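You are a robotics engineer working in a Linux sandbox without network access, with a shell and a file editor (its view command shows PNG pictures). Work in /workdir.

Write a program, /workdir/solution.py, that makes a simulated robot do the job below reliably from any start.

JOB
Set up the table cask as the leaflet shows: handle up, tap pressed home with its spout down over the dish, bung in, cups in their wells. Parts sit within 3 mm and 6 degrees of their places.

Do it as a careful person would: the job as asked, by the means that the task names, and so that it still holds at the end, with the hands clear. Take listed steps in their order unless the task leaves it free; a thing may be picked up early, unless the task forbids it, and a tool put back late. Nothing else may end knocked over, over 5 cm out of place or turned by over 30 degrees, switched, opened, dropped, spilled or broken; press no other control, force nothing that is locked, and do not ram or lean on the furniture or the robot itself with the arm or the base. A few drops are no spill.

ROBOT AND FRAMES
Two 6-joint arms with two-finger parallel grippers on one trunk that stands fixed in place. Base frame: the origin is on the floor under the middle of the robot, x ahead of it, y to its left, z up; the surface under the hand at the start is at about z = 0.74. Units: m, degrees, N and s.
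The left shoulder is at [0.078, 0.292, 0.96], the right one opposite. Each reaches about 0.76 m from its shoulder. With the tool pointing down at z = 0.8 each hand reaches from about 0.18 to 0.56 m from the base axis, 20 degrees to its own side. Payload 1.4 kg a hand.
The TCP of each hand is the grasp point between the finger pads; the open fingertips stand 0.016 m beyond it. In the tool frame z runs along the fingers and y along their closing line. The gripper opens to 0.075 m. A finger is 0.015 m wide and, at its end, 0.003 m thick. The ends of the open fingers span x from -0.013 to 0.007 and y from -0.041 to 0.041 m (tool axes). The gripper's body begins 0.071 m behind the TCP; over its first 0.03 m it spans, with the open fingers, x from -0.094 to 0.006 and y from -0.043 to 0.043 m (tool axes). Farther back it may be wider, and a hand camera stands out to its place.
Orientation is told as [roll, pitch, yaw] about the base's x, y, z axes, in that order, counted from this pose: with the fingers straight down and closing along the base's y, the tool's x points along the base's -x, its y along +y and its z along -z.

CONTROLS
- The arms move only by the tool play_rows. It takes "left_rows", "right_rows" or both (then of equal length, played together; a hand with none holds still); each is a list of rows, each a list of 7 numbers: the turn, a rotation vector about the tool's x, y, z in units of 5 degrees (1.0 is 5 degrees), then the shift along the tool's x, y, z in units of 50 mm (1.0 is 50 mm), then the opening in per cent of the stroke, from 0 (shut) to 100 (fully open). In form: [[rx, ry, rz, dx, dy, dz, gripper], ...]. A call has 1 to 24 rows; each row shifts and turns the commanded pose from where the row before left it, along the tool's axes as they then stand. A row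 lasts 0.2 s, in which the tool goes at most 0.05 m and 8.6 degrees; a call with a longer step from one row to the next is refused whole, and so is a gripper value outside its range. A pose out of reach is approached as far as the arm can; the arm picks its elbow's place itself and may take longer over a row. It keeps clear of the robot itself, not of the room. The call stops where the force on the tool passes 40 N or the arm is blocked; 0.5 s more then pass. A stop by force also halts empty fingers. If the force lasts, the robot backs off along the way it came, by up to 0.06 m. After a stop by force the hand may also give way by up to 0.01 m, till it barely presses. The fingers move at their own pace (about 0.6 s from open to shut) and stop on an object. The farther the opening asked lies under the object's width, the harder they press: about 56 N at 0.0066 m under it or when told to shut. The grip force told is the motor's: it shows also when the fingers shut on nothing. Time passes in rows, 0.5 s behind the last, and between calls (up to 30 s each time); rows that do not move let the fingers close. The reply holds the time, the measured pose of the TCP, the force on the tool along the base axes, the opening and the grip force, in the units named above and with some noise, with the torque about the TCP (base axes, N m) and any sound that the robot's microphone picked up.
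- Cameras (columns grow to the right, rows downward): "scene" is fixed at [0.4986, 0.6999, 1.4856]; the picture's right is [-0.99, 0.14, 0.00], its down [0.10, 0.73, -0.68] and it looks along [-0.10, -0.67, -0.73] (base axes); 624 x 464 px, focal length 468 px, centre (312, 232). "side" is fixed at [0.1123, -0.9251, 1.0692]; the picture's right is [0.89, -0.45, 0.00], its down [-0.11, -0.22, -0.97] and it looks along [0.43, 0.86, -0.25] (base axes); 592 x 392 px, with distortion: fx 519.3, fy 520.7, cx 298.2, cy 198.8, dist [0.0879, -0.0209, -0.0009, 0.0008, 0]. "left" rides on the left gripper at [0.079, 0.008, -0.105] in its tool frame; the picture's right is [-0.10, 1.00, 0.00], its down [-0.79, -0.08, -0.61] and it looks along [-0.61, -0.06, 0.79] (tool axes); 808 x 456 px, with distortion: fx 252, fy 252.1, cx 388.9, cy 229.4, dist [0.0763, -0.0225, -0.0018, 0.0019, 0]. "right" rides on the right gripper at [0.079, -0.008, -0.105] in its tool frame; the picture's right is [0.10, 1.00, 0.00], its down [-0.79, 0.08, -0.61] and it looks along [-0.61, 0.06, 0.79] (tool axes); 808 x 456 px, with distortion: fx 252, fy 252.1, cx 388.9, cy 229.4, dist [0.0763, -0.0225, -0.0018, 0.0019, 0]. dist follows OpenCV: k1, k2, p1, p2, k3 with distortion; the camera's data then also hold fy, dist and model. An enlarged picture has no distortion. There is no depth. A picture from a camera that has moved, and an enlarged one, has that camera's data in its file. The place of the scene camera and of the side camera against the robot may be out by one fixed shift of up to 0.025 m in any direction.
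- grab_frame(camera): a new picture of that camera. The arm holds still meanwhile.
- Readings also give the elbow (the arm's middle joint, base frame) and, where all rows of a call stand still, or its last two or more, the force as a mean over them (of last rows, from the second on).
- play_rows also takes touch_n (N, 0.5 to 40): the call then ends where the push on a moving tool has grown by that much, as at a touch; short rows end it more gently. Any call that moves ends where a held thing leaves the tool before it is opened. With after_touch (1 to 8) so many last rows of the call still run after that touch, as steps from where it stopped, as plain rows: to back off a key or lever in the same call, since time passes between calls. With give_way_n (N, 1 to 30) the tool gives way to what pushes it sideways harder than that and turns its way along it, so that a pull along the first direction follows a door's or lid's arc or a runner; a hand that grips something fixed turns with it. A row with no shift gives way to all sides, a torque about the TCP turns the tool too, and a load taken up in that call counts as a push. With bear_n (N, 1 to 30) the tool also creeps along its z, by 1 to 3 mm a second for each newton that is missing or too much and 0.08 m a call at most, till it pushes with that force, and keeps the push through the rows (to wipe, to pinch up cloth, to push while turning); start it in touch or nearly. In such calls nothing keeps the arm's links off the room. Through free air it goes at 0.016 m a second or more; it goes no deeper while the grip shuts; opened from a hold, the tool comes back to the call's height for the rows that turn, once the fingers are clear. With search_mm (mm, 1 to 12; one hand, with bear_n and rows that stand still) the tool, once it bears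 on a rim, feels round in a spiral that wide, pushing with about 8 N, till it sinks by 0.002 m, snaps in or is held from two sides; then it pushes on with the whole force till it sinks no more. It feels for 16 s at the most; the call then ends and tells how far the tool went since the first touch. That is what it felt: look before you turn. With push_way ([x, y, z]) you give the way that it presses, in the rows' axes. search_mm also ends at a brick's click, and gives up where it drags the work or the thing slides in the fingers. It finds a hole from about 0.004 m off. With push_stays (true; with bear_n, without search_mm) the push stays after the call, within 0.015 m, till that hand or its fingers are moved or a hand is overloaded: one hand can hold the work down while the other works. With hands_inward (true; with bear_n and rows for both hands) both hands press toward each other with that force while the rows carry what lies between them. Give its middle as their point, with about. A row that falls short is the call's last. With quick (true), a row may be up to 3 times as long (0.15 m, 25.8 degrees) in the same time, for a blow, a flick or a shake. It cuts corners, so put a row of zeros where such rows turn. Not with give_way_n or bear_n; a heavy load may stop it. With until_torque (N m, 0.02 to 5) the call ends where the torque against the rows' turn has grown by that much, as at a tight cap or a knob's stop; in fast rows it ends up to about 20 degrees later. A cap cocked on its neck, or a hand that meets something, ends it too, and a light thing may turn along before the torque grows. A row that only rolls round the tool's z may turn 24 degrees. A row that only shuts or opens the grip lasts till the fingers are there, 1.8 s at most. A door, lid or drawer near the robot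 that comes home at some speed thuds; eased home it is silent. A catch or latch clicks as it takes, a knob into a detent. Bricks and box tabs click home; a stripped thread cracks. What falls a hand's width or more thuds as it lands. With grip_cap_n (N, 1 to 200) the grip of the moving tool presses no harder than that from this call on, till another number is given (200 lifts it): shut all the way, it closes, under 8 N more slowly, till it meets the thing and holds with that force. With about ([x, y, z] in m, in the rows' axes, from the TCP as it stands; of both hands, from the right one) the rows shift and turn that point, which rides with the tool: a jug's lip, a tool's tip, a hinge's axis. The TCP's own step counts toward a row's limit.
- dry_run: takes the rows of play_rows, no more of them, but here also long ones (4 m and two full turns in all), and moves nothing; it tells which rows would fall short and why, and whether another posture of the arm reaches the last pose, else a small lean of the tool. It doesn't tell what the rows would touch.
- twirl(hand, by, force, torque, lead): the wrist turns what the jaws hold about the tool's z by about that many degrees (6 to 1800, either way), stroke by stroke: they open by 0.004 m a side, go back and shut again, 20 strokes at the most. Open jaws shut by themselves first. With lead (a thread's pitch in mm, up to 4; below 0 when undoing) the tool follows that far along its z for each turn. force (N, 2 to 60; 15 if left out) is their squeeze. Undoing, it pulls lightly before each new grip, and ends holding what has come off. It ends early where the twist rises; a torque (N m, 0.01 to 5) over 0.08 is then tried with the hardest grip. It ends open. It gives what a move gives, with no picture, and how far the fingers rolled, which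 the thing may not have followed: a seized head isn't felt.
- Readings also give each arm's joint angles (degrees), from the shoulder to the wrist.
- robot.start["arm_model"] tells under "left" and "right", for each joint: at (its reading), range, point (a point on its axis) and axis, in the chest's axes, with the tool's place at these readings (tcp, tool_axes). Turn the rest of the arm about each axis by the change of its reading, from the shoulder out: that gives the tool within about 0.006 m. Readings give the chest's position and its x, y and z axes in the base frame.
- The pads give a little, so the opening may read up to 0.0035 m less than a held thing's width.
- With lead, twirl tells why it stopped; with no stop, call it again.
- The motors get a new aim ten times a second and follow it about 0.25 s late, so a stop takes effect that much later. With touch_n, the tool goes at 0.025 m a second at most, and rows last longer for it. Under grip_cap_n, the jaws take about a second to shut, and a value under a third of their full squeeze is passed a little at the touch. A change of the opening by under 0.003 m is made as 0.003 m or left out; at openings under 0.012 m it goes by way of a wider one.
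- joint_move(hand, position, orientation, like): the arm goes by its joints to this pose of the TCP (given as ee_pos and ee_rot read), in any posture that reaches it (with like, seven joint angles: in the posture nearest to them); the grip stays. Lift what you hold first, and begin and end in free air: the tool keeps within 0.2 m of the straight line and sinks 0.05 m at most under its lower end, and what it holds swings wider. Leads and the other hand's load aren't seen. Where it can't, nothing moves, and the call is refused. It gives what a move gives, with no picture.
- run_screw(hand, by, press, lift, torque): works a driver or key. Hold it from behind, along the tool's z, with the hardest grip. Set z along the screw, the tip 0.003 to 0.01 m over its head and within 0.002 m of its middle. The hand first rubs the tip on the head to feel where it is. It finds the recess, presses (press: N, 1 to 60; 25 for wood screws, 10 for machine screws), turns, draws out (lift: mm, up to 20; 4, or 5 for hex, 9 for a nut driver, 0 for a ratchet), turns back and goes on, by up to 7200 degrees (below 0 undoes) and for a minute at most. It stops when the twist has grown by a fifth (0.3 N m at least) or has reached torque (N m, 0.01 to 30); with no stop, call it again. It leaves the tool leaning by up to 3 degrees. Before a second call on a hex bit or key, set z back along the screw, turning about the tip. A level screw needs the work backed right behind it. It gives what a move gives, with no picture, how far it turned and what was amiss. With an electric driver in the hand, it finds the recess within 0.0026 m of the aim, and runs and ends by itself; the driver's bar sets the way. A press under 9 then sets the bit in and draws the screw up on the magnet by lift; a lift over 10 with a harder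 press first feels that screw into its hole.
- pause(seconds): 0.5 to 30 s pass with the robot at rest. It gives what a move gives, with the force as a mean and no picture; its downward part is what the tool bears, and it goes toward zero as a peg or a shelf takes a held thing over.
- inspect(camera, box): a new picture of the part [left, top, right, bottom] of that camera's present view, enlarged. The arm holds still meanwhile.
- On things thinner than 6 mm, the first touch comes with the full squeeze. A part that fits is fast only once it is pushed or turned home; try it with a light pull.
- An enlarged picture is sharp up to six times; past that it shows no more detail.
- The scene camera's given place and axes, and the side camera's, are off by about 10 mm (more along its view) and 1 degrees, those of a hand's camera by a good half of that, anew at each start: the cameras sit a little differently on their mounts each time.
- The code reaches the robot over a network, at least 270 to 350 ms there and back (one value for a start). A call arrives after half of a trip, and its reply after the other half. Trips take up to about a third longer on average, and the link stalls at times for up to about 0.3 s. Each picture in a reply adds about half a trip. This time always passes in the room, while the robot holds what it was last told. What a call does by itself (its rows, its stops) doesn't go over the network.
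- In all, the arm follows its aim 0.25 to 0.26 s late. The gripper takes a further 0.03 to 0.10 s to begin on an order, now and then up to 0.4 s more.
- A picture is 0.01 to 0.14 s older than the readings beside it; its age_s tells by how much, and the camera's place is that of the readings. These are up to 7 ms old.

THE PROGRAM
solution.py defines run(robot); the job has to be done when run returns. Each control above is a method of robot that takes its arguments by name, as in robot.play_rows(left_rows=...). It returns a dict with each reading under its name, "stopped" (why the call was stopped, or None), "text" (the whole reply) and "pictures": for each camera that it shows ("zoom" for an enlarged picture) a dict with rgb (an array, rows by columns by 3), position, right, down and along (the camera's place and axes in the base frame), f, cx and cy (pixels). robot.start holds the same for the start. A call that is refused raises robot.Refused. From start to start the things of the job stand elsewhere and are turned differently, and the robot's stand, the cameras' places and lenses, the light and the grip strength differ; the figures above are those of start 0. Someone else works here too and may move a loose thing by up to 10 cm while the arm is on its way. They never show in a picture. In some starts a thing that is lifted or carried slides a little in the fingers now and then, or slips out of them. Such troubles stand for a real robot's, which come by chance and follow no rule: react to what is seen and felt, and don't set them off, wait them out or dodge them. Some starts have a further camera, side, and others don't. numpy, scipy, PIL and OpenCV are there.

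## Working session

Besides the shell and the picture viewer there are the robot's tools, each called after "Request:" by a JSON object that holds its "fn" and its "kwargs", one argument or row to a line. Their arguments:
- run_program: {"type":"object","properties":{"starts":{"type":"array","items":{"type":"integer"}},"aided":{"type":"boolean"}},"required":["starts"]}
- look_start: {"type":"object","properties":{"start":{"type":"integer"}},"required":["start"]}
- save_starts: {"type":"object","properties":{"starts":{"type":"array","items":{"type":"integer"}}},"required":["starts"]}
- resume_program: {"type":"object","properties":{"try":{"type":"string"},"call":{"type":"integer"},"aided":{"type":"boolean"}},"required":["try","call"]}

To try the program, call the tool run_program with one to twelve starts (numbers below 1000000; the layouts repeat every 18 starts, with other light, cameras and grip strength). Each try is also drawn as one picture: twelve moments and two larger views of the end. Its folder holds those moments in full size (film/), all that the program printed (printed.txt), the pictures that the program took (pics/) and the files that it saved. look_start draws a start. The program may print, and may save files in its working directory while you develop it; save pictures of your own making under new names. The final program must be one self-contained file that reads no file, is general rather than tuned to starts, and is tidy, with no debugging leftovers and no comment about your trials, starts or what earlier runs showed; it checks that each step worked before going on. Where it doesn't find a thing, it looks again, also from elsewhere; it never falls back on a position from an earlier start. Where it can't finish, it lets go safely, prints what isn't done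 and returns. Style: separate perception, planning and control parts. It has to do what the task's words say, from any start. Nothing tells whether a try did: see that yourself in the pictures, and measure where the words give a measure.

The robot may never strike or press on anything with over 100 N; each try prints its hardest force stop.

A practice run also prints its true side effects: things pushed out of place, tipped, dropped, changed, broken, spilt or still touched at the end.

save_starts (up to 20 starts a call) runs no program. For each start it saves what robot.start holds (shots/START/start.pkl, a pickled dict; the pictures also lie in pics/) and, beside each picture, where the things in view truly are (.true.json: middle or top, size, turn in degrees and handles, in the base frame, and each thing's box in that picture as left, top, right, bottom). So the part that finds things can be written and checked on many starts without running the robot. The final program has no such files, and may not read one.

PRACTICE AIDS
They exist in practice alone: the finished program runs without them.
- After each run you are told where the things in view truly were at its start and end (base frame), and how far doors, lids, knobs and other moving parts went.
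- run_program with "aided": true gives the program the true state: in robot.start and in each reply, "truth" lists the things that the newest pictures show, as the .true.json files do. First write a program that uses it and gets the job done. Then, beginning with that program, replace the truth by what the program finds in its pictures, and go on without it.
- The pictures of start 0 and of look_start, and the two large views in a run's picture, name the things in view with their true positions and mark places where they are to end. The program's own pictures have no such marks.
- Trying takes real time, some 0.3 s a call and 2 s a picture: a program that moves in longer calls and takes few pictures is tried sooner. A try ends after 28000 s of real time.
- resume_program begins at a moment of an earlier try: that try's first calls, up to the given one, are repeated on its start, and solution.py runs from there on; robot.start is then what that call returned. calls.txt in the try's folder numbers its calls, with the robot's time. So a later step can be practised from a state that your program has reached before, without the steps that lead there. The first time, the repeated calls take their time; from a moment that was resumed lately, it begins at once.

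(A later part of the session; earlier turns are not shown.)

```bash
cd /workdir; cat src/62_grasps.py src/64_plan.py; cat src/10_shapes.py
```

```text
# ======================================================================================
# Planning: grasps, and the moves that bring a thing to its seat
# ======================================================================================

JAW_ROOM = 8 * MM
BACK_OFF = 50 * MM
LIFT = 36 * MM


class Grasps:
    """Ways to hold a thing: poses of the tool in the thing's frame, widths of the jaws, costs,
    and the torques that they bear well."""

    def __init__(self, tools, widths, costs, holds):
        self.tools, self.widths = np.asarray(tools), np.asarray(widths)
        self.costs, self.holds = (np.broadcast_to(a, self.widths.shape) for a in (costs, holds))
        self.openings = np.minimum(self.widths + 2 * JAW_ROOM, STROKE)

    def __add__(self, other):
        return Grasps(*(np.concatenate([a, b]) for a, b in zip(self.arrays(), other.arrays())))

    def __getitem__(self, index):
        return Grasps(*(a[index] for a in self.arrays()))

    def arrays(self):
        return self.tools, self.widths, self.costs, self.holds


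def pinches(kind, point, across, widths, depth, best, cost, hold=0.2):
    """Grasps that close along across on a point, which lies depth beyond the TCP.

    All lengths are in millimetres. best is the direction that the fingers should rather point in.
    """
    tilts = np.arange(-180, 180, 10) * DEG
    pad = at(min(0, 0.45 * depth - 5), 0, depth)
    flips = spin(Z, np.array([0] if kind.round else [0, np.pi]))
    square = frame(best - across * (across @ best), across, np.array(point) * MM)
    tools = (square @ spin(Y, tilts)[:, None] @ flips @ inverse(pad)).reshape(-1, 4, 4)
    gap = body_gap(kind.solids, np.eye(4))
    found = np.full(len(tools), np.nan)
    for width in np.arange(widths[-1], widths[0] - 0.1, -1) * MM:
        found[hand_gap(gap, tools, width) > -0.6 * MM] = width
    costs = cost + 0.5 * np.repeat(tilts, len(flips)) ** 2
    grasps = Grasps(tools, found, costs, hold)[np.isfinite(found)]
    return grasps[hand_gap(gap, grasps.tools, grasps.openings) > 1.6 * MM]


def about_z(degrees):
    return turn(Z * degrees * DEG) @ X


@functools.cache
def cask_holds():
    """Grasps by which a hand holds the seated cask against the tap."""
    rows = [((0, y, 32), turn(Y * a * DEG) @ X, [24], 11, -Y, (y - 56) / 3) for y in (57, 59) for a in range(0, 180, 15)]
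    rows += [((0, 82, z), about_z(a), [15.6], 4, turn(Z * a * DEG) @ -Y, 5 + abs(a) / 30 + (z - 78) / 10)
             for z in (78, 86) for a in (-45, -30, -15, 0, 15, 30, 45)]
    return functools.reduce(Grasps.__add__, (pinches(CASK, *row) for row in rows))


@functools.cache
def tow_grasps(kind):
    """Grasps by which a hand slides the plinth, or the rack by one of its saddles."""
    if kind is SADDLE:
        rows = [((x, 0, z), turn(X * a * DEG) @ Y, [12, 22], 7, -Z, abs(a) / 3 + x / 50)
                for x, z in ((0, 36), (26, 44)) for a in range(-20, 21, 5)]
        return functools.reduce(Grasps.__add__, (pinches(SADDLE, *row) for row in rows))
    walls = [((np.sign(x) * 123, y), X, 1) for x, y in CUP_WELLS] + [((0, -103.7), Y, 0)]
    tools = [at(*point, PLINTH_TOP - 7.5) @ frame(-Z, side * across) @ spin(Y, tilt * DEG) @ at(-1, 0, -15)
             for point, across, _ in walls for side in (1, -1) for tilt in (-20, -10, 0, 10, 20)]
    return Grasps(tools, np.full(len(tools), 13.5 * MM), np.repeat([wall[2] for wall in walls], 10), 1)


@functools.cache
def grasps_of(kind):
    rows = {
        SADDLE: [((x, 0, z), Y, [12], depth, -Z, cost) for x, z, depth, cost in (
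            (0, 33, 4, 0), (26, 41, 4, 0.3), (41, 58, 4, 0.8), (45, 65, 9, 1.5))]
        + [((0, 0, 17), Z, [54], 10, Y, 3)],
        CASK: [((0, 82, z), about_z(a), [15.6], 4, turn(Z * a * DEG) @ -(Y + Z), abs(a) / 40 + (z - 80) / 40)
               for z in (82, 92, 102) for a in (-30, -15, 0, 15, 30)]
        + [((0, -20, z), about_z(a), [24], 11, -Z, (z - 146) / 3, 0.05)
           for z in (146, 147.5, 149) for a in range(0, 180, 15)],
        TAP: [((0, 0, z), about_z(a), [18], depth, -Z, depth / 8)
              for z in (10, 13) for depth in (7, 9.5) for a in (30, 45, 60, 80, 100, 120, 135, 150)]
        + [((0, 0, 34), about_z(a), [18], depth, -Z, abs(a) / 30) for depth in (6, 9) for a in (-30, -15, 0, 15, 30)]
        + [((x, 19, 28), Z, [4.3], 11, -Y, 0.5) for x in (-8, 0, 8)],
        DISH: [((0, 0, 18), X, [48], 10, -Z, 0), ((0, 0, 11), X, [48], 7, -Z, 0.5)],
        CUP: [((0, 0, z), X, [40, 45], depth, -Z, cost) for z, depth, cost in ((40, 3, 0), (42, 8, 0.3))],
        BUNG: [((0, 0, z), X, [22], depth, -Z, cost) for z, depth, cost in ((20, 7, 0), (22, 10, 0.2))]
        + [((0, 0, 5), X, [12.5], 11, Z, 1)],
    }[kind]
    return functools.reduce(Grasps.__add__, (pinches(kind, *row) for row in rows))


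def clear_of(grasps, thing, riders):
    """The grasps of a thing that keep off what it bears."""
    for rider in riders:
        gap = body_gap(rider.kind.solids, inverse(thing.T) @ rider.T)
        grasps = grasps[hand_gap(gap, grasps.tools, grasps.openings) > 3 * MM]
    return grasps


class Stations:
    """For each grasp, the best way for one arm to take or leave a thing at the pose T.

    The thing comes and goes along up. The open hand comes and goes along ways. costs are infinite
    where there is no way. held is the grasp that the arm has already, which may come closer to things.
    """

    def __init__(self, space, kind, T, grasps, up=Z, held=None, lift=LIFT):
        self.space, self.T = space, T
        count = len(grasps.costs)
        tools = ((T @ kind.same)[:, None] @ grasps.tools).reshape(-1, 4, 4)
        openings, widths = (np.tile(a, len(kind.same)) for a in (grasps.openings, grasps.widths))
        self.least = np.tile(np.where(np.arange(count) == held, -0.5 * MM, 1.2 * MM), len(kind.same))
        costs = self.rate(tools, openings, np.zeros(len(tools)))
        levers = norm((apply(T, kind.middle) - tools[:, :3, 3])[:, :2])
        for share in (1, 0.5):
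            costs = self.rate(shift(up * lift * share) @ tools, widths, costs)
        ways = np.zeros((len(tools), 3))
        best = np.full(len(tools), np.inf)
        for rise in (0, 1, 9):
            way = unit(rise * Z - tools[:, :3, 2])
            tried = np.where(costs + 0.1 * rise ** 0.5 < best - 0.2, costs + 0.1 * rise ** 0.5, np.inf)
            for share in (1, 0.5, 0.25):
                tried = self.rate(shift(way * BACK_OFF * share) @ tools, openings, tried,
                                  body_gap(kind.solids, T))
            ways[tried < best], best = way[tried < best], np.minimum(tried, best)
        best += (levers * kind.mass * norm(GRAVITY) / np.tile(grasps.holds, len(kind.same))) ** 2
        pick = best.reshape(-1, count).argmin(0) * count + np.arange(count)
        self.tools, self.ways, self.costs = tools[pick], ways[pick], best[pick]

    def rate(self, tools, openings, costs, own_gap=None):
        """The costs, raised to those of having the tool at these poses."""
        limb = self.space.limb
        costs = costs.copy()
        k = np.flatnonzero(np.isfinite(costs))
        q = limb.solve(tools[k])
        margins = limb.margin(q)
        costs[k[margins <= 0]] = np.inf
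        k, q, margins = k[margins > 0], q[margins > 0], margins[margins > 0]
        if len(k):
            gaps = self.space.clearance(q, openings[k])
            if own_gap:
                gaps = np.minimum(gaps, hand_gap(own_gap, tools[k], openings[k]))
            strain = 10 / (1 + margins / (2 * DEG)) + 0.4 * np.sum(q[:, 3:] ** 2 * [0.3, 1, 0.3], 1)
            cramp = 8 * MM / np.maximum(gaps, 1.2 * MM)
            costs[k] = np.maximum(costs[k], np.where(gaps > self.least[k], strain + cramp, np.inf))
        return costs


class Stop:
    """A pose on a thing's way, with each arm's Stations for bringing it there and for taking it on.

    In the air, giver holds the thing at the joint angles q.
    """

    def __init__(self, T, bring, take, cost=0.0, giver=None, q=None):
        self.T, self.bring, self.take, self.cost, self.giver, self.q = T, bring, take, cost, giver, q

    def least(self, grasps):
        return min(((take.costs + grasps.costs).min() for take in self.take.values()), default=np.inf)


class OneGrasp:
    """Stands for Stations where only the grasp k is of use."""

    def __init__(self, T, grasps, k):
        self.tools, self.ways = T @ grasps.tools, np.zeros((len(grasps.costs), 3))
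        self.costs = np.where(np.arange(len(grasps.costs)) == k, 0, np.inf)


class Move:
    """One carry: an arm takes a thing with the grasp k at one stop and leaves it at the next.

    via are the stops between the first and the last one of the whole chain.
    """

    def __init__(self, limb, grasps, k, chain, cost):
        self.limb, self.cost, self.via, self.in_air = limb, cost, chain[1:-1], bool(chain[1].giver)
        self.width, self.opening = grasps.widths[k], grasps.openings[k]
        take, bring = chain[0].take[limb], chain[1].bring[limb]
        self.start = chain[0].T
        self.grasp, self.take_way = inverse(self.start) @ take.tools[k], take.ways[k]
        self.goal, self.leave_way = bring.tools[k] @ inverse(self.grasp), bring.ways[k]


class Planner:
    TABLE_COST = 4
    HANDOVER_COST = 8

    def __init__(self, world):
        self.world = world
        self.rng = np.random.default_rng(0)

    def park(self, limb):
        """Joint angles that keep an arm out of the other's way."""
        return np.array([-limb.sign * 75, -15, 100, 80, 0, 0]) * DEG

    def space(self, limb, without=()):
        """An arm's space while the other one is parked."""
        return Space(self.world, limb, without, self.park(self.world.other(limb)))

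    def viewpoint(self, limb, point):
        """Joint angles at which the hand points at a spot of the table from well above all things."""
        places = self.rng.uniform((0.24, point[1] - 0.2, 1.0), (0.5, point[1] + 0.2, 1.12), (400, 3))
        tools = frame(point - places, np.cross(Z, places - limb.root[:3, 3]), places)
        q = limb.solve(tools)
        fine = limb.margin(q) > 5 * DEG
        if not fine.any():
            return None
        free = Space(self.world, limb).clearance(q[fine], STROKE) >= FAR
        return q[fine][free][np.argmin(tools[fine][free, 2, 2])] if free.any() else None

    def stop(self, thing, T, grasps, up=Z, cost=0.0):
        stations = {limb: Stations(self.space(limb, [thing]), thing.kind, T, grasps, up,
                                   len(grasps.costs) - 1 if limb is thing.limb else None)
                    for limb in self.world.limbs}
        return Stop(T, stations, stations, cost)

    def hold(self, limb, tap):
        """The Move by which an arm takes hold of the seated cask, well away from the tap's place."""
        cask = self.world.one(CASK)
        grasps = clear_of(cask_holds(), cask, self.world.riders(cask))
        stations = Stations(self.space(limb, [cask, tap]), CASK, cask.T, grasps, lift=0)
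        k = np.flatnonzero(np.isfinite(stations.costs))
        if not len(k):
            return None
        balls = ball_centres(limb.frames(limb.solve(stations.tools[k])))
        room = (norm(balls - apply(cask.T @ TAP_SEAT, [0, 0.03, 0.12])) - BALL_RADII).min(1)
        costs = stations.costs[k] + grasps.costs[k] + 60 * np.maximum(0.16 - room, 0)
        return Move(limb, grasps, k[costs.argmin()], [Stop(cask.T, {limb: stations}, {limb: stations})] * 2,
                    costs.min())

    def seat_stop(self, thing, seat, grasps):
        """The stop at a seat. One arm has the tap by its barrel while the other holds the cask."""
        if seat.kind is not TAP:
            return self.stop(thing, shift(seat.up * seat.loose) @ seat.T, grasps, seat.up)
        stations = {}
        for limb in self.world.limbs:
            hold = self.hold(self.world.other(limb), thing)
            if hold:
                space = Space(self.world, limb, [thing], hold.limb.solve(hold.goal @ hold.grasp), [hold.width])
                stations[limb] = Stations(space, TAP, seat.T, grasps, seat.up,
                                          len(grasps.costs) - 1 if limb is thing.limb else None)
                askew = 1 - grasps.tools[:, 2, 2] ** 2
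                stations[limb].costs += np.where(grasps.widths > 14 * MM, hold.cost + 6 * askew, np.inf)
        return Stop(seat.T, stations, stations)

    def handover(self, thing, grasps, k, giver, q):
        """The stop where the giver, at the joint angles q, holds a thing out with the grasp k."""
        tool = giver.frames(q)[6]
        T = tool @ inverse(grasps.tools[k])
        taker = self.world.other(giver)
        space = Space(self.world, taker, [thing], q, [grasps.widths[k], grasps.openings[k]])
        return Stop(T, {giver: OneGrasp(T, grasps, k)},
                    {taker: Stations(space, thing.kind, T, grasps, tool[:3, 2])}, self.HANDOVER_COST, giver, q)

    def table_stops(self, thing, goal, grasps):
        """Stops on free parts of the table, the handier ones first."""
        kind = thing.kind
        spots = np.c_[self.rng.uniform((0.28, -0.5), (0.62, 0.5), (600, 2)), np.full(600, TABLE_Z + 0.02)]
        room = np.full(len(spots), 0.12)
        for other in self.world.known():
            if not other.goes_with(thing):
                local = apply(inverse(other.T), spots)
                room = np.min([room] + [solid.distance(local) for solid in other.kind.solids], 0)
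        detour = norm(spots - thing.middle) + norm(spots - goal[:3, 3])
        order = np.argsort(detour - 5 * room + self.rng.uniform(0, 0.3, len(spots)))
        for spot in spots[order[room[order] > 0.8 * kind.radius + 15 * MM]]:
            rest = min(kind.stands, key=lambda rest: angle_between(rest[2, :3], thing.T[2, :3]))
            T = (shift(*spot[:2], TABLE_Z) @ spin(Z, self.rng.uniform(0, 2 * np.pi))
                 @ shift(-apply(rest, kind.middle) * [1, 1, 0]) @ rest)
            yield self.stop(thing, T, grasps, cost=self.TABLE_COST)

    def air_stops(self, thing, grasps, stops):
        """Handovers from grasps that can be had at one of the stops to grasps that suit the goal."""
        givers = [(limb, take.costs + grasps.costs) for stop in stops if stop is not stops[1]
                  for limb, take in stop.take.items() if np.isfinite(take.costs).any()]
        while givers and thing.kind is not CASK:
            giver, costs = givers[int(len(givers) * self.rng.uniform() ** 3)]
            taker = self.world.other(giver)
            wanted = stops[1].bring[taker].costs if taker in stops[1].bring else np.zeros(len(costs))
            k, j = (np.argmin(c + self.rng.uniform(0, 5, len(c)))
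                    for c in (costs, np.where(np.isfinite(wanted), wanted, 99) + grasps.costs))
            tools = pose(Rotation.random(300, self.rng).as_matrix(),
                         self.rng.uniform((0.3, -0.08, 0.92), (0.5, 0.08, 1.1), (300, 3)))
            q = giver.solve(tools)
            met = tools @ inverse(grasps.tools[k]) @ grasps.tools[j]
            ease = np.minimum(giver.margin(q), taker.margin(taker.solve(met)))
            q = q[np.argmax(ease)]
            if ease.max() > 8 * DEG and self.space(giver, [thing]).clearance(q[None], STROKE)[0] >= FAR:
                yield self.handover(thing, grasps, k, giver, q)
            else:
                yield Stop(None, {}, {})

    def first_stop(self, thing):
        """The thing's grasps, the one that holds it now being the last, and the stop where it is."""
        grasps = clear_of(grasps_of(thing.kind), thing, self.world.riders(thing))
        holder = thing.limb
        if not holder:
            return grasps, self.stop(thing, thing.T, grasps)
        grasps = grasps + Grasps([inverse(thing.place.value)], [holder.opening + 2 * MM], 0, 0.2)
        first = self.handover(thing, grasps, len(grasps.costs) - 1, holder, holder.q)
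        first.take[holder] = first.bring[holder]
        return grasps, first

    def next_move(self, thing, seat, before=None):
        """The first carry of the cheapest chain that brings a thing to a seat, or None.

        The stops of the Move before are tried first.
        """
        grasps, first = self.first_stop(thing)
        stops = [first, self.seat_stop(thing, seat, grasps)]
        floor = stops[0].least(grasps) + stops[1].least(grasps)
        if not np.isfinite(floor):
            return None
        for stop in before.via if before else ():
            if not stop.giver:
                stops.append(self.stop(thing, stop.T, grasps, cost=stop.cost))
            elif stop.giver is thing.limb:
                stops.append(self.handover(thing, grasps, len(grasps.costs) - 1, stop.giver, stop.q))

        def carries(a, b):
            return {limb: a.take[limb].costs + b.bring[limb].costs + grasps.costs + b.cost + 0.1
                    for limb in a.take if limb in b.bring}

        on_table = self.table_stops(thing, seat.T, grasps)
        known = {}
        for batch in range(12):
            for a, b in itertools.product(stops, stops):
                if (a, b) not in known:
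                    known[a, b] = min((c.min() for c in carries(a, b).values()), default=np.inf)
            lengths = np.array([[known[a, b] for b in stops] for a in stops])
            total, after = dijkstra(lengths.T, indices=1, return_predecessors=True)
            if total[0] < max(floor + 8 + 5 * batch, before.cost if before else 0):
                break
            stops += itertools.islice(on_table, 12)
            stops += itertools.islice(self.air_stops(thing, grasps, stops), 20 * (batch > 0))
        if after[0] < 0:
            return None
        chain = [0]
        while chain[-1] != 1:
            chain.append(after[chain[-1]])
        limb, costs = min(carries(first, stops[chain[1]]).items(), key=lambda item: item[1].min())
        return Move(limb, grasps, costs.argmin(), [stops[k] for k in chain], total[0])

    def move_aside(self, thing):
        """The Move that leaves a held thing on a free part of the table, or None."""
        grasps, first = self.first_stop(thing)
        for stop in itertools.islice(self.table_stops(thing, thing.T, grasps), 150):
            if stop.bring[thing.limb].costs[-1] < 8:
                return Move(thing.limb, grasps, -1, [first, stop], 0)
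        return None


# ======================================================================================
# The kit: shapes of its parts (in millimetres) and where the leaflet puts them
# ======================================================================================

class Kind:
    """What all things of one kind have in common.

    pieces are meshes whose hulls make up the solid. rests are the poses in which the thing can
    lie on a level face at height zero, and stands those in which it may be put down. copies is how
    many turns about its z leave it the same.
    """

    def __init__(self, name, mesh, pieces=None, rests=(np.eye(4),), stands=None, copies=1, mass=0.0):
        self.name, self.mesh, self.mass = name, mesh, mass
        self.rests, self.stands = rests, stands or rests
        self.solids = [Solid(piece.triangles) for piece in pieces or [mesh]]
        self.round = copies > 2
        self.same = spin(Z, np.arange(copies) * 2 * np.pi / copies)
        corners = mesh.triangles.reshape(-1, 3)
        self.middle = (corners.min(0) + corners.max(0)) / 2
        self.radius = norm(corners - self.middle).max()
        self.points = surface_points(mesh, np.clip(self.radius / 4, 6 * MM, 18 * MM))


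def lying(mesh, up):
    """The rest of a mesh on that face of its hull whose inner normal is nearest to up."""
    faces = ConvexHull(mesh.triangles.reshape(-1, 3)).equations
    face = faces[np.argmin(faces[:, :3] @ unit(up))]
    return shift(0, 0, -face[3]) @ pose(swing(-face[:3], Z))


PLINTH_TOP = 24
WELL_DEPTH = 11
CUP_WELLS = [(98, 50), (-98, 50), (98, -40), (-98, -40)]
DISH_WELL = (0, -73)
SLOTS = [(0, 77), (0, -7)]
RACK_TOP = 17
RACK_SLOTS = [(0, 30), (0, -30)]
BLOCK_TOP = 20
BLOCK_HOLES = [(-30, 0, 5.8), (30, 0, 6.7)]


def plinth_kind():
    body = box((-130, -110, 0), (130, 110, PLINTH_TOP))
    rims = [circle(*well, 18.85) for well in CUP_WELLS] + [circle(*DISH_WELL, 24.9)]
    rims += [rectangle(*slot, 70.3, 12.4) for slot in SLOTS]
    return Kind('plinth', sum((mark(rim, PLINTH_TOP) for rim in rims), body))


def block_kind():
    body = box((-60, -30, 0), (60, 30, BLOCK_TOP))
    return Kind('tap block', sum((mark(circle(*hole), BLOCK_TOP) for hole in BLOCK_HOLES), body))


def saddle_kind():
    """The origin is in the middle of the shoulders; the tenon points down."""
    def both_sides(half):
        return half + [(-x, z) for x, z in half[::-1]]

    horn = [(44, 29.8), (54, 73.7), (44, 73.7), (14, 43.8)]
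    foot = [(50, 0), (50, 11.7), (44, 29.8)]
    mesh = plate(both_sides([(35, -10), (35, 0)] + foot + horn[1:]), -5.8, 5.8, hub=(0, 5))
    pieces = [both_sides(foot + horn[-1:]), horn, both_sides(horn)[4:], both_sides([(35, -10), (35, 0)])]
    return Kind('saddle', mesh, [plate(piece, -6, 6) for piece in pieces],
                [lying(mesh, Y), lying(mesh, Z)], [lying(mesh, Z)], copies=2, mass=0.04)


def cask_kind():
    """The origin is in the middle of the blind head; z points to the tap, y to the handle."""
    low = [(43.9, 0), (44.7, 1.75), (46.9, 14), (49.9, 32), (51.7, 50), (52.4, 58)]
    staves = low + [(51.85, 70)] + [(r, 140 - z) for r, z in low[::-1]]
    body = lathe([(0, 2), (38, 2), (38, 0)] + staves + [(38, 140), (38, 138), (0, 138)], 20,
                 (2, 4, 5, 7, 8, 10, 11, 13, 14, 16), round_=False)
    tap_boss = rod((0, -20, 137), (0, -20, 152), 12, 24, (2,)) + mark(circle(0, -20, 5.8, 20), 152)
    bung_boss = rod((0, 0, 40), (0, 0, 63), 12, 24, (2,)) + mark(circle(0, 0, 6.4, 20), 63)
    handle = [rod((0, 82, 70), (0, 82, 114), 7.8)]
    handle += [rod((0, 40, z), (0, 77, z), 2.75, 12, ()) for z in (62, 122)]
    handle += [rod((0, 77, z), (0, 82, end), 2.75, 8, ()).blank() for z, end in ((62, 70), (122, 114))]
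    pieces = [body, tap_boss, bung_boss.moved(shift(0, 0, 32 * MM) @ spin(X, -90 * DEG))] + handle
    mesh = sum(pieces[1:], body)
    rests = [np.eye(4)] + [shift(0, 0, 52 * MM) @ pose(swing(up, Z)) for up in (Y, X - Y / 3, -X - Y / 3)]
    return Kind('cask', mesh, pieces, rests, rests[:1], mass=0.3)


def tap_kind():
    """The origin is at the shoulder; z points to the front, y to the key."""
    key = plate([(11.8, 27), (11.8, 29), (10.6, 30.1), (-10.6, 30.1), (-11.8, 29), (-11.8, 27),
                 (-10.6, 25.8), (10.6, 25.8)], 14.3, 22.7)
    key.crease[:] = False
    barrel = lathe([(0, -11), (3.95, -11), (5.46, -9.5), (5.46, 0), (8.95, 0), (8.95, 38), (7, 40), (0, 40)],
                   24, (1, 3, 4, 6))
    rest = [rod((0, 0, 28), (0, -24, 28), 4, 16), rod((0, 0, 28), (0, 15.3, 28), 3.5, 16), key]
    mesh = sum(rest, barrel)
    pieces = [rod((0, 0, -11), (0, 0, 0), 5.5, 12), rod((0, 0, 0), (0, 0, 40), 9, 12)] + rest
    sides = [shift(0, 0, 9 * MM) @ pose(swing((x, 0.2, 0), Z)) for x in (0.98, -0.98)]
    return Kind('tap', mesh, pieces, sides + [lying(mesh, -Z)], sides, mass=0.06)


def turned_kind(name, profile, creases, side, mass, pieces=None):
    mesh = lathe(profile, 32, creases)
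    rests = [lying(mesh, up) for up in (Z, -Z, side)]
    return Kind(name, mesh, pieces or [lathe(profile, 16)], rests, rests[:1], 24, mass)


def leaflet_kind():
    """The origin is in the middle of the sheet's foot; the sheet leans back towards x."""
    sheet = box((0, -210, 0), (2, 210, 303)).moved(shift(0, 0, 2 * MM) @ spin(Y, 29.3 * DEG))
    return Kind('leaflet', sheet + box((0, -210, 0), (191, 210, 2)))


PLINTH = plinth_kind()
RACK = Kind('saddle rack', box((-60, -55, 0), (60, 55, RACK_TOP)), copies=2)
BLOCK = block_kind()
LEAFLET = leaflet_kind()
SADDLE = saddle_kind()
CASK = cask_kind()
TAP = tap_kind()
DISH = turned_kind('dish', [(0, 0), (24, 0), (24, 22), (20.8, 22), (20.8, 3), (0, 3)], (1, 2, 3), X, 0.03)
CUP = turned_kind('cup', [(0, 0), (17.1, 0), (18.15, 17), (20.2, 33), (22, 46), (18.9, 46), (15, 4), (0, 4)],
                  (1, 4, 5), (1, 0, 0.1), 0.03)
BUNG = turned_kind('bung', [(0, 0), (4.85, 0), (6.25, 1.4), (6.25, 11), (11, 11), (11, 27), (9, 29), (0, 29)],
                   (1, 3, 4, 5, 6), X, 0.01, [rod((0, 0, 0), (0, 0, 11), 6.25), rod((0, 0, 11), (0, 0, 29), 11)])


FLAT_TOPS = {PLINTH: PLINTH_TOP * MM, RACK: RACK_TOP * MM, BLOCK: BLOCK_TOP * MM}


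def at(*millimetres):
    return shift(np.array(millimetres) * MM)


RACK_SEATS = [at(*slot, RACK_TOP) for slot in RACK_SLOTS]
SADDLE_SEATS = [at(*slot, PLINTH_TOP) for slot in SLOTS]
DISH_SEAT = at(*DISH_WELL, PLINTH_TOP - WELL_DEPTH)
CUP_SEATS = [at(*well, PLINTH_TOP - WELL_DEPTH) for well in CUP_WELLS]
CASK_SEAT = at(0, 105, PLINTH_TOP + 100) @ spin(X, 90 * DEG)
TAP_SEAT = at(0, -20, 152)
BUNG_SEAT = at(0, 52, 32) @ spin(X, -90 * DEG)
```

```bash
cd /workdir; grep -v "mark 0" runs/017_start8/log.txt | cut -c1-170 | awk 'NR>0' | head -150 | tail -125
```

```text
  70     14   identify scene cup [0.396 0.055] -> None
  74     14   identify scene cup [0.411 0.118] -> ('bung', array([0.41 , 0.122, 0.752]), 41, array([ 0., -0.,  1.]))
  78     14   identify side cup [0.863 0.598] -> None
  80     14   identify side cup [0.517 0.587] -> None
  83     14   identify side cup [ 0.496 -0.378] -> ('cup', array([ 0.497, -0.376,  0.762]), 42, array([ 0., -0.,  1.]))
  85     14   identify side dish [0.403 0.309] -> ('dish', array([0.401, 0.329, 0.748]), 89, array([ 0.,  0., -1.]))
  85     14 survey missing [] off:  cask plinth 19 cask saddle 23 cask saddle 23 table cask 14 wooden bung 23 drip dish 27 tasting cup 14 tasting cup 12 tasting cup 13 ta
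  89     14 TOW saddle rack [-0.  0.  0. -0. -0. 18.] left 0.012
 120    189 towed saddle rack [-0.  0. 18.] got [ 2.9  1.1 17.2]
 120    189 FILL saddle [ 0.574 -0.042  0.764]
 120    189   plan ('left', '', np.float64(7.1), 12, array([-46.,   0.,  57.]), array([ 0.9, -0. , -0.5])) 0s
 135    214   picked 11.2 [ 0.8  0.1 -0.2  0.  -0.1 -0.4]
 135    214   plan ('left', '', np.float64(3.5), 13, array([-47.,   0.,  57.]), array([ 0.9, -0. , -0.5])) 0s
 153    278     line_up J2 10 rocks 0.54 seen 0.70
 159    288     pushed [-0.1  0.6  0.3  0.2 -0.  -0.2] F [5.6, -1.1, -0.7] 
 164    296   => 0.5 mm 0.2 deg [-0.1  0.5  0.2  0.2  0.1 -0. ]
 164    296 FILL saddle [ 0.492 -0.045  0.763]
 164    296   plan ('left', '', np.float64(6.1), 12, array([-31.,  -0.,  41.]), array([ 0.8, -0. , -0.6])) 0s
 180    328     track saddle main 0.97 ['scene', 'side', 'left'] [-3.5  0.8 -4.3 -0.5  2.6  0.2]
 180    328   picked 11.4 [-3.   0.  -2.8 -0.3 -2.9  0.3]
 180    328   plan ('left', '', np.float64(2.1), 13, array([-31.,   0.,  45.]), array([ 0.8,  0. , -0.6])) 0s
 191    355     line_up J2 3 rocks 0.31 seen 0.47
 198    366     pushed [0.1 0.2 0.6 1.  0.2 0.1] F [4.0, -1.4, -0.5] 
 203    374   => 0.5 mm 0.3 deg [ 0.5  0.1  0.2  0.1 -0.1  0.3]
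 203    374 FILL dish [ 0.426 -0.046  0.752]
 203    374   plan ('left', 'A', np.float64(20.2), 48, array([2., 0., 4.]), array([-0.5,  0. ,  0.9])) 7s
 218    408   picked 47.1 [ 0.2  0.1 -0.2 -0.1  0.8 -0.1]
 218    408   plan ('left', 'A', np.float64(12.7), 49, array([ 2., -0.,  4.]), array([-0.5, -0. ,  0.9])) 0s
 223    420     track dish main 0.68 ['scene', 'side', 'left'] [ 0.9 -0.5  0.1 -0.1  0.1  0.2]
 223    420   plan ('right', '', np.float64(4.6), 48, array([-0.,  0., 28.]), array([ 0.,  0., -1.])) 1s
 230    435     track dish main 0 ['scene', 'side', 'left', 'right'] [-0.  0.  0.  0.  0.  0.]
 234    435     track dish main 0 ['scene', 'side', 'left', 'right'] [-0.  0. -0.  0.  0.  0.]
 234    435 TROUBLE the dish is not where it was @ ['pick', 'grasp', 'see']
 235    443 SOUND heard: thud
 236    447 SOUND heard: thud
 239    447   identify scene dish [ 0.425 -0.045] -> None
 240    447   identify scene dish [ 0.186 -0.454] -> None
 242    447   identify scene dish [ 0.142 -0.498] -> None
 243    447   identify scene dish [ 0.38  -0.133] -> None
 244    447   identify scene dish [ 0.306 -0.101] -> None
 246    447   identify scene dish [ 0.141 -0.542] -> None
 249    447   identify side dish [0.863 0.607] -> None
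 250    447   identify side dish [0.848 0.629] -> None
 252    447   identify side dish [0.521 0.6  ] -> None
 253    447   identify side dish [0.836 0.6  ] -> None
 254    447   identify side dish [0.529 0.64 ] -> None
 255    447   identify side dish [0.186 0.584] -> ('dish', array([0.219, 0.565, 0.767]), 98, array([1. , 0.1, 0. ]))
 255    447 FILL dish [ 0.426 -0.047  0.752]
 255    447   plan ('left', '', np.float64(8.5), 48, array([ 8.,  2., 24.]), array([-0.7, -0.2, -0.6])) 0s
 262    485     track dish main 0 ['side', 'left'] [-0. -0.  0.  0.  0.  0.]
 264    485     track dish main 0 ['side', 'left'] [-0. -0.  0.  0.  0.  0.]
 264    485 TROUBLE the dish is not where it was @ ['pick', 'grasp', 'see']
 267    485   identify scene dish [ 0.424 -0.045] -> None
 268    485   identify scene dish [ 0.163 -0.444] -> None
 269    485   identify scene dish [ 0.397 -0.128] -> None
 271    485   identify scene dish [ 0.143 -0.499] -> None
 272    485   identify scene dish [ 0.166 -0.425] -> None
 273    485   identify scene dish [0.393 0.056] -> None
 275    485   identify side dish [0.835 0.596] -> None
 276    485   identify side dish [0.859 0.597] -> None
 277    485   identify side dish [0.866 0.615] -> None
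 278    485   identify side dish [0.873 0.634] -> ('dish', array([0.903, 0.59 , 0.766]), 73, array([1. , 0.1, 0. ]))
 278    485 FILL dish [ 0.426 -0.047  0.752]
 278    485   plan None 0s
 278    485 TROUBLE no way to bring the dish @ ['attempt', 'fill']
 278    485 FILL dish [ 0.426 -0.047  0.752]
 278    485   plan None 0s
 278    485 TROUBLE no way to bring the dish @ ['attempt', 'fill']
 278    485 FILL dish [ 0.426 -0.047  0.752]
 278    485   plan None 0s
 278    485 TROUBLE no way to bring the dish @ ['attempt', 'fill']
 278    485 FILL dish [ 0.426 -0.047  0.752]
 278    485   plan None 0s
 278    485 TROUBLE no way to bring the dish @ ['attempt', 'fill']
 278    485 FILL dish [ 0.426 -0.047  0.752]
 278    485   plan None 0s
 278    485 TROUBLE no way to bring the dish @ ['attempt', 'fill']
 278    485 FILL dish [ 0.426 -0.047  0.752]
 278    485   plan None 0s
 278    485 TROUBLE no way to bring the dish @ ['attempt', 'fill']
 278    485 FILL cask [ 0.603 -0.042  0.864]
 278    485   plan ('right', 'T', np.float64(26.0), 24, array([  7., -22., 157.]), array([-0.6,  0.2, -0.8])) 9s
 295    558     track cask main 0.96 ['scene', 'side', 'right'] [-3.2 -0.7 -1.1  0.1  0.4  7.5]
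 295    558   picked 22.0 [0.1 0.9 0.8 4.6 0.4 6. ]
 295    558   plan ('right', 'T', np.float64(10.7), 24, array([  6., -23., 157.]), array([-0.6,  0.2, -0.8])) 1s
 306    582   plan ('right', '', np.float64(4.5), 16, array([ 0., 81., 87.]), array([-0. , -0.4, -0.9])) 1s
 321    609     track cask main 0.96 ['scene', 'side', 'right'] [ -7.9  31.4 -22.6  19.4   0.7  -7.3]
 321    609   picked 15.4 [-4.2  0.7  0.   3.9 19.2 -6.1]
 321    609   plan ('right', '', np.float64(2.0), 17, array([-1., 85., 85.]), array([ 0.1, -0.7, -0.7])) 1s
 325    621     track cask main 0.94 ['side', 'right'] [ 0.5  1.1 -5.8  2.6  0.6 -1.2]
 325    621 TROUBLE the cask has slid in the fingers @ ['run', 'approach', 'check_grip']
 327    621 FILL cask [ 0.604 -0.043  0.865]
 327    621   plan ('right', '', np.float64(2.2), 17, array([-1., 85., 86.]), array([ 0.1, -0.7, -0.7])) 1s
 339    662     line_up J2 6 rocks 0.52 seen 0.46
 344    671     pushed [-0.2  0.3 -0.6  0.   0.3  0.4] F [-3.5, -2.7, -5.7] 
 348    677   => 0.6 mm 0.2 deg [-0.1  0.2 -0.6  0.2  0.1  0. ]
 348    677 FILL tap [ 0.453 -0.049  0.842]
 348    677   plan None 1s
 348    677 TROUBLE no way to bring the tap @ ['attempt', 'fill']
 348    677 FILL tap [ 0.453 -0.049  0.842]
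 348    677   plan None 1s
 348    677 TROUBLE no way to bring the tap @ ['attempt', 'fill']
 348    677 FILL tap [ 0.453 -0.049  0.842]
 348    677   plan None 1s
 348    677 TROUBLE no way to bring the tap @ ['attempt', 'fill']
 348    677 FILL tap [ 0.453 -0.049  0.842]
 348    677   plan None 1s
 348    677 TROUBLE no way to bring the tap @ ['attempt', 'fill']
 348    677 FILL tap [ 0.453 -0.049  0.842]
 348    677   plan None 1s
 348    677 TROUBLE no way to bring the tap @ ['attempt', 'fill']
 348    677 FILL tap [ 0.453 -0.049  0.842]
 348    677   plan None 1s
 348    677 TROUBLE no way to bring the tap @ ['attempt', 'fill']
 348    677 FILL tap [ 0.453 -0.049  0.842]
 348    677   plan None 1s
 348    677 TROUBLE no way to bring the tap @ ['attempt', 'fill']
 348    677 FILL tap [ 0.453 -0.049  0.842]
 348    677   plan None 1s
 348    677 TROUBLE no way to bring the tap @ ['attempt', 'fill']
 348    677 FILL bung [ 0.572 -0.045  0.916]
 348    677   plan ('right', '', np.float64(4.3), 22, array([-6., -2., 24.]), array([ 0.6,  0.2, -0.8])) 1s
 363    739     track bung main 0.91 ['side', 'right'] [ 1.  -5.2  0.3 -0.4  1.1 -0.2]
 363    739   picked 20.7 [ 0.2  0.6  2.1  0.4 -1.3  0.2]
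 363    739   plan ('right', '', np.float64(2.4), 23, array([-5., -1., 22.]), array([ 0.6,  0.2, -0.8])) 0s
```

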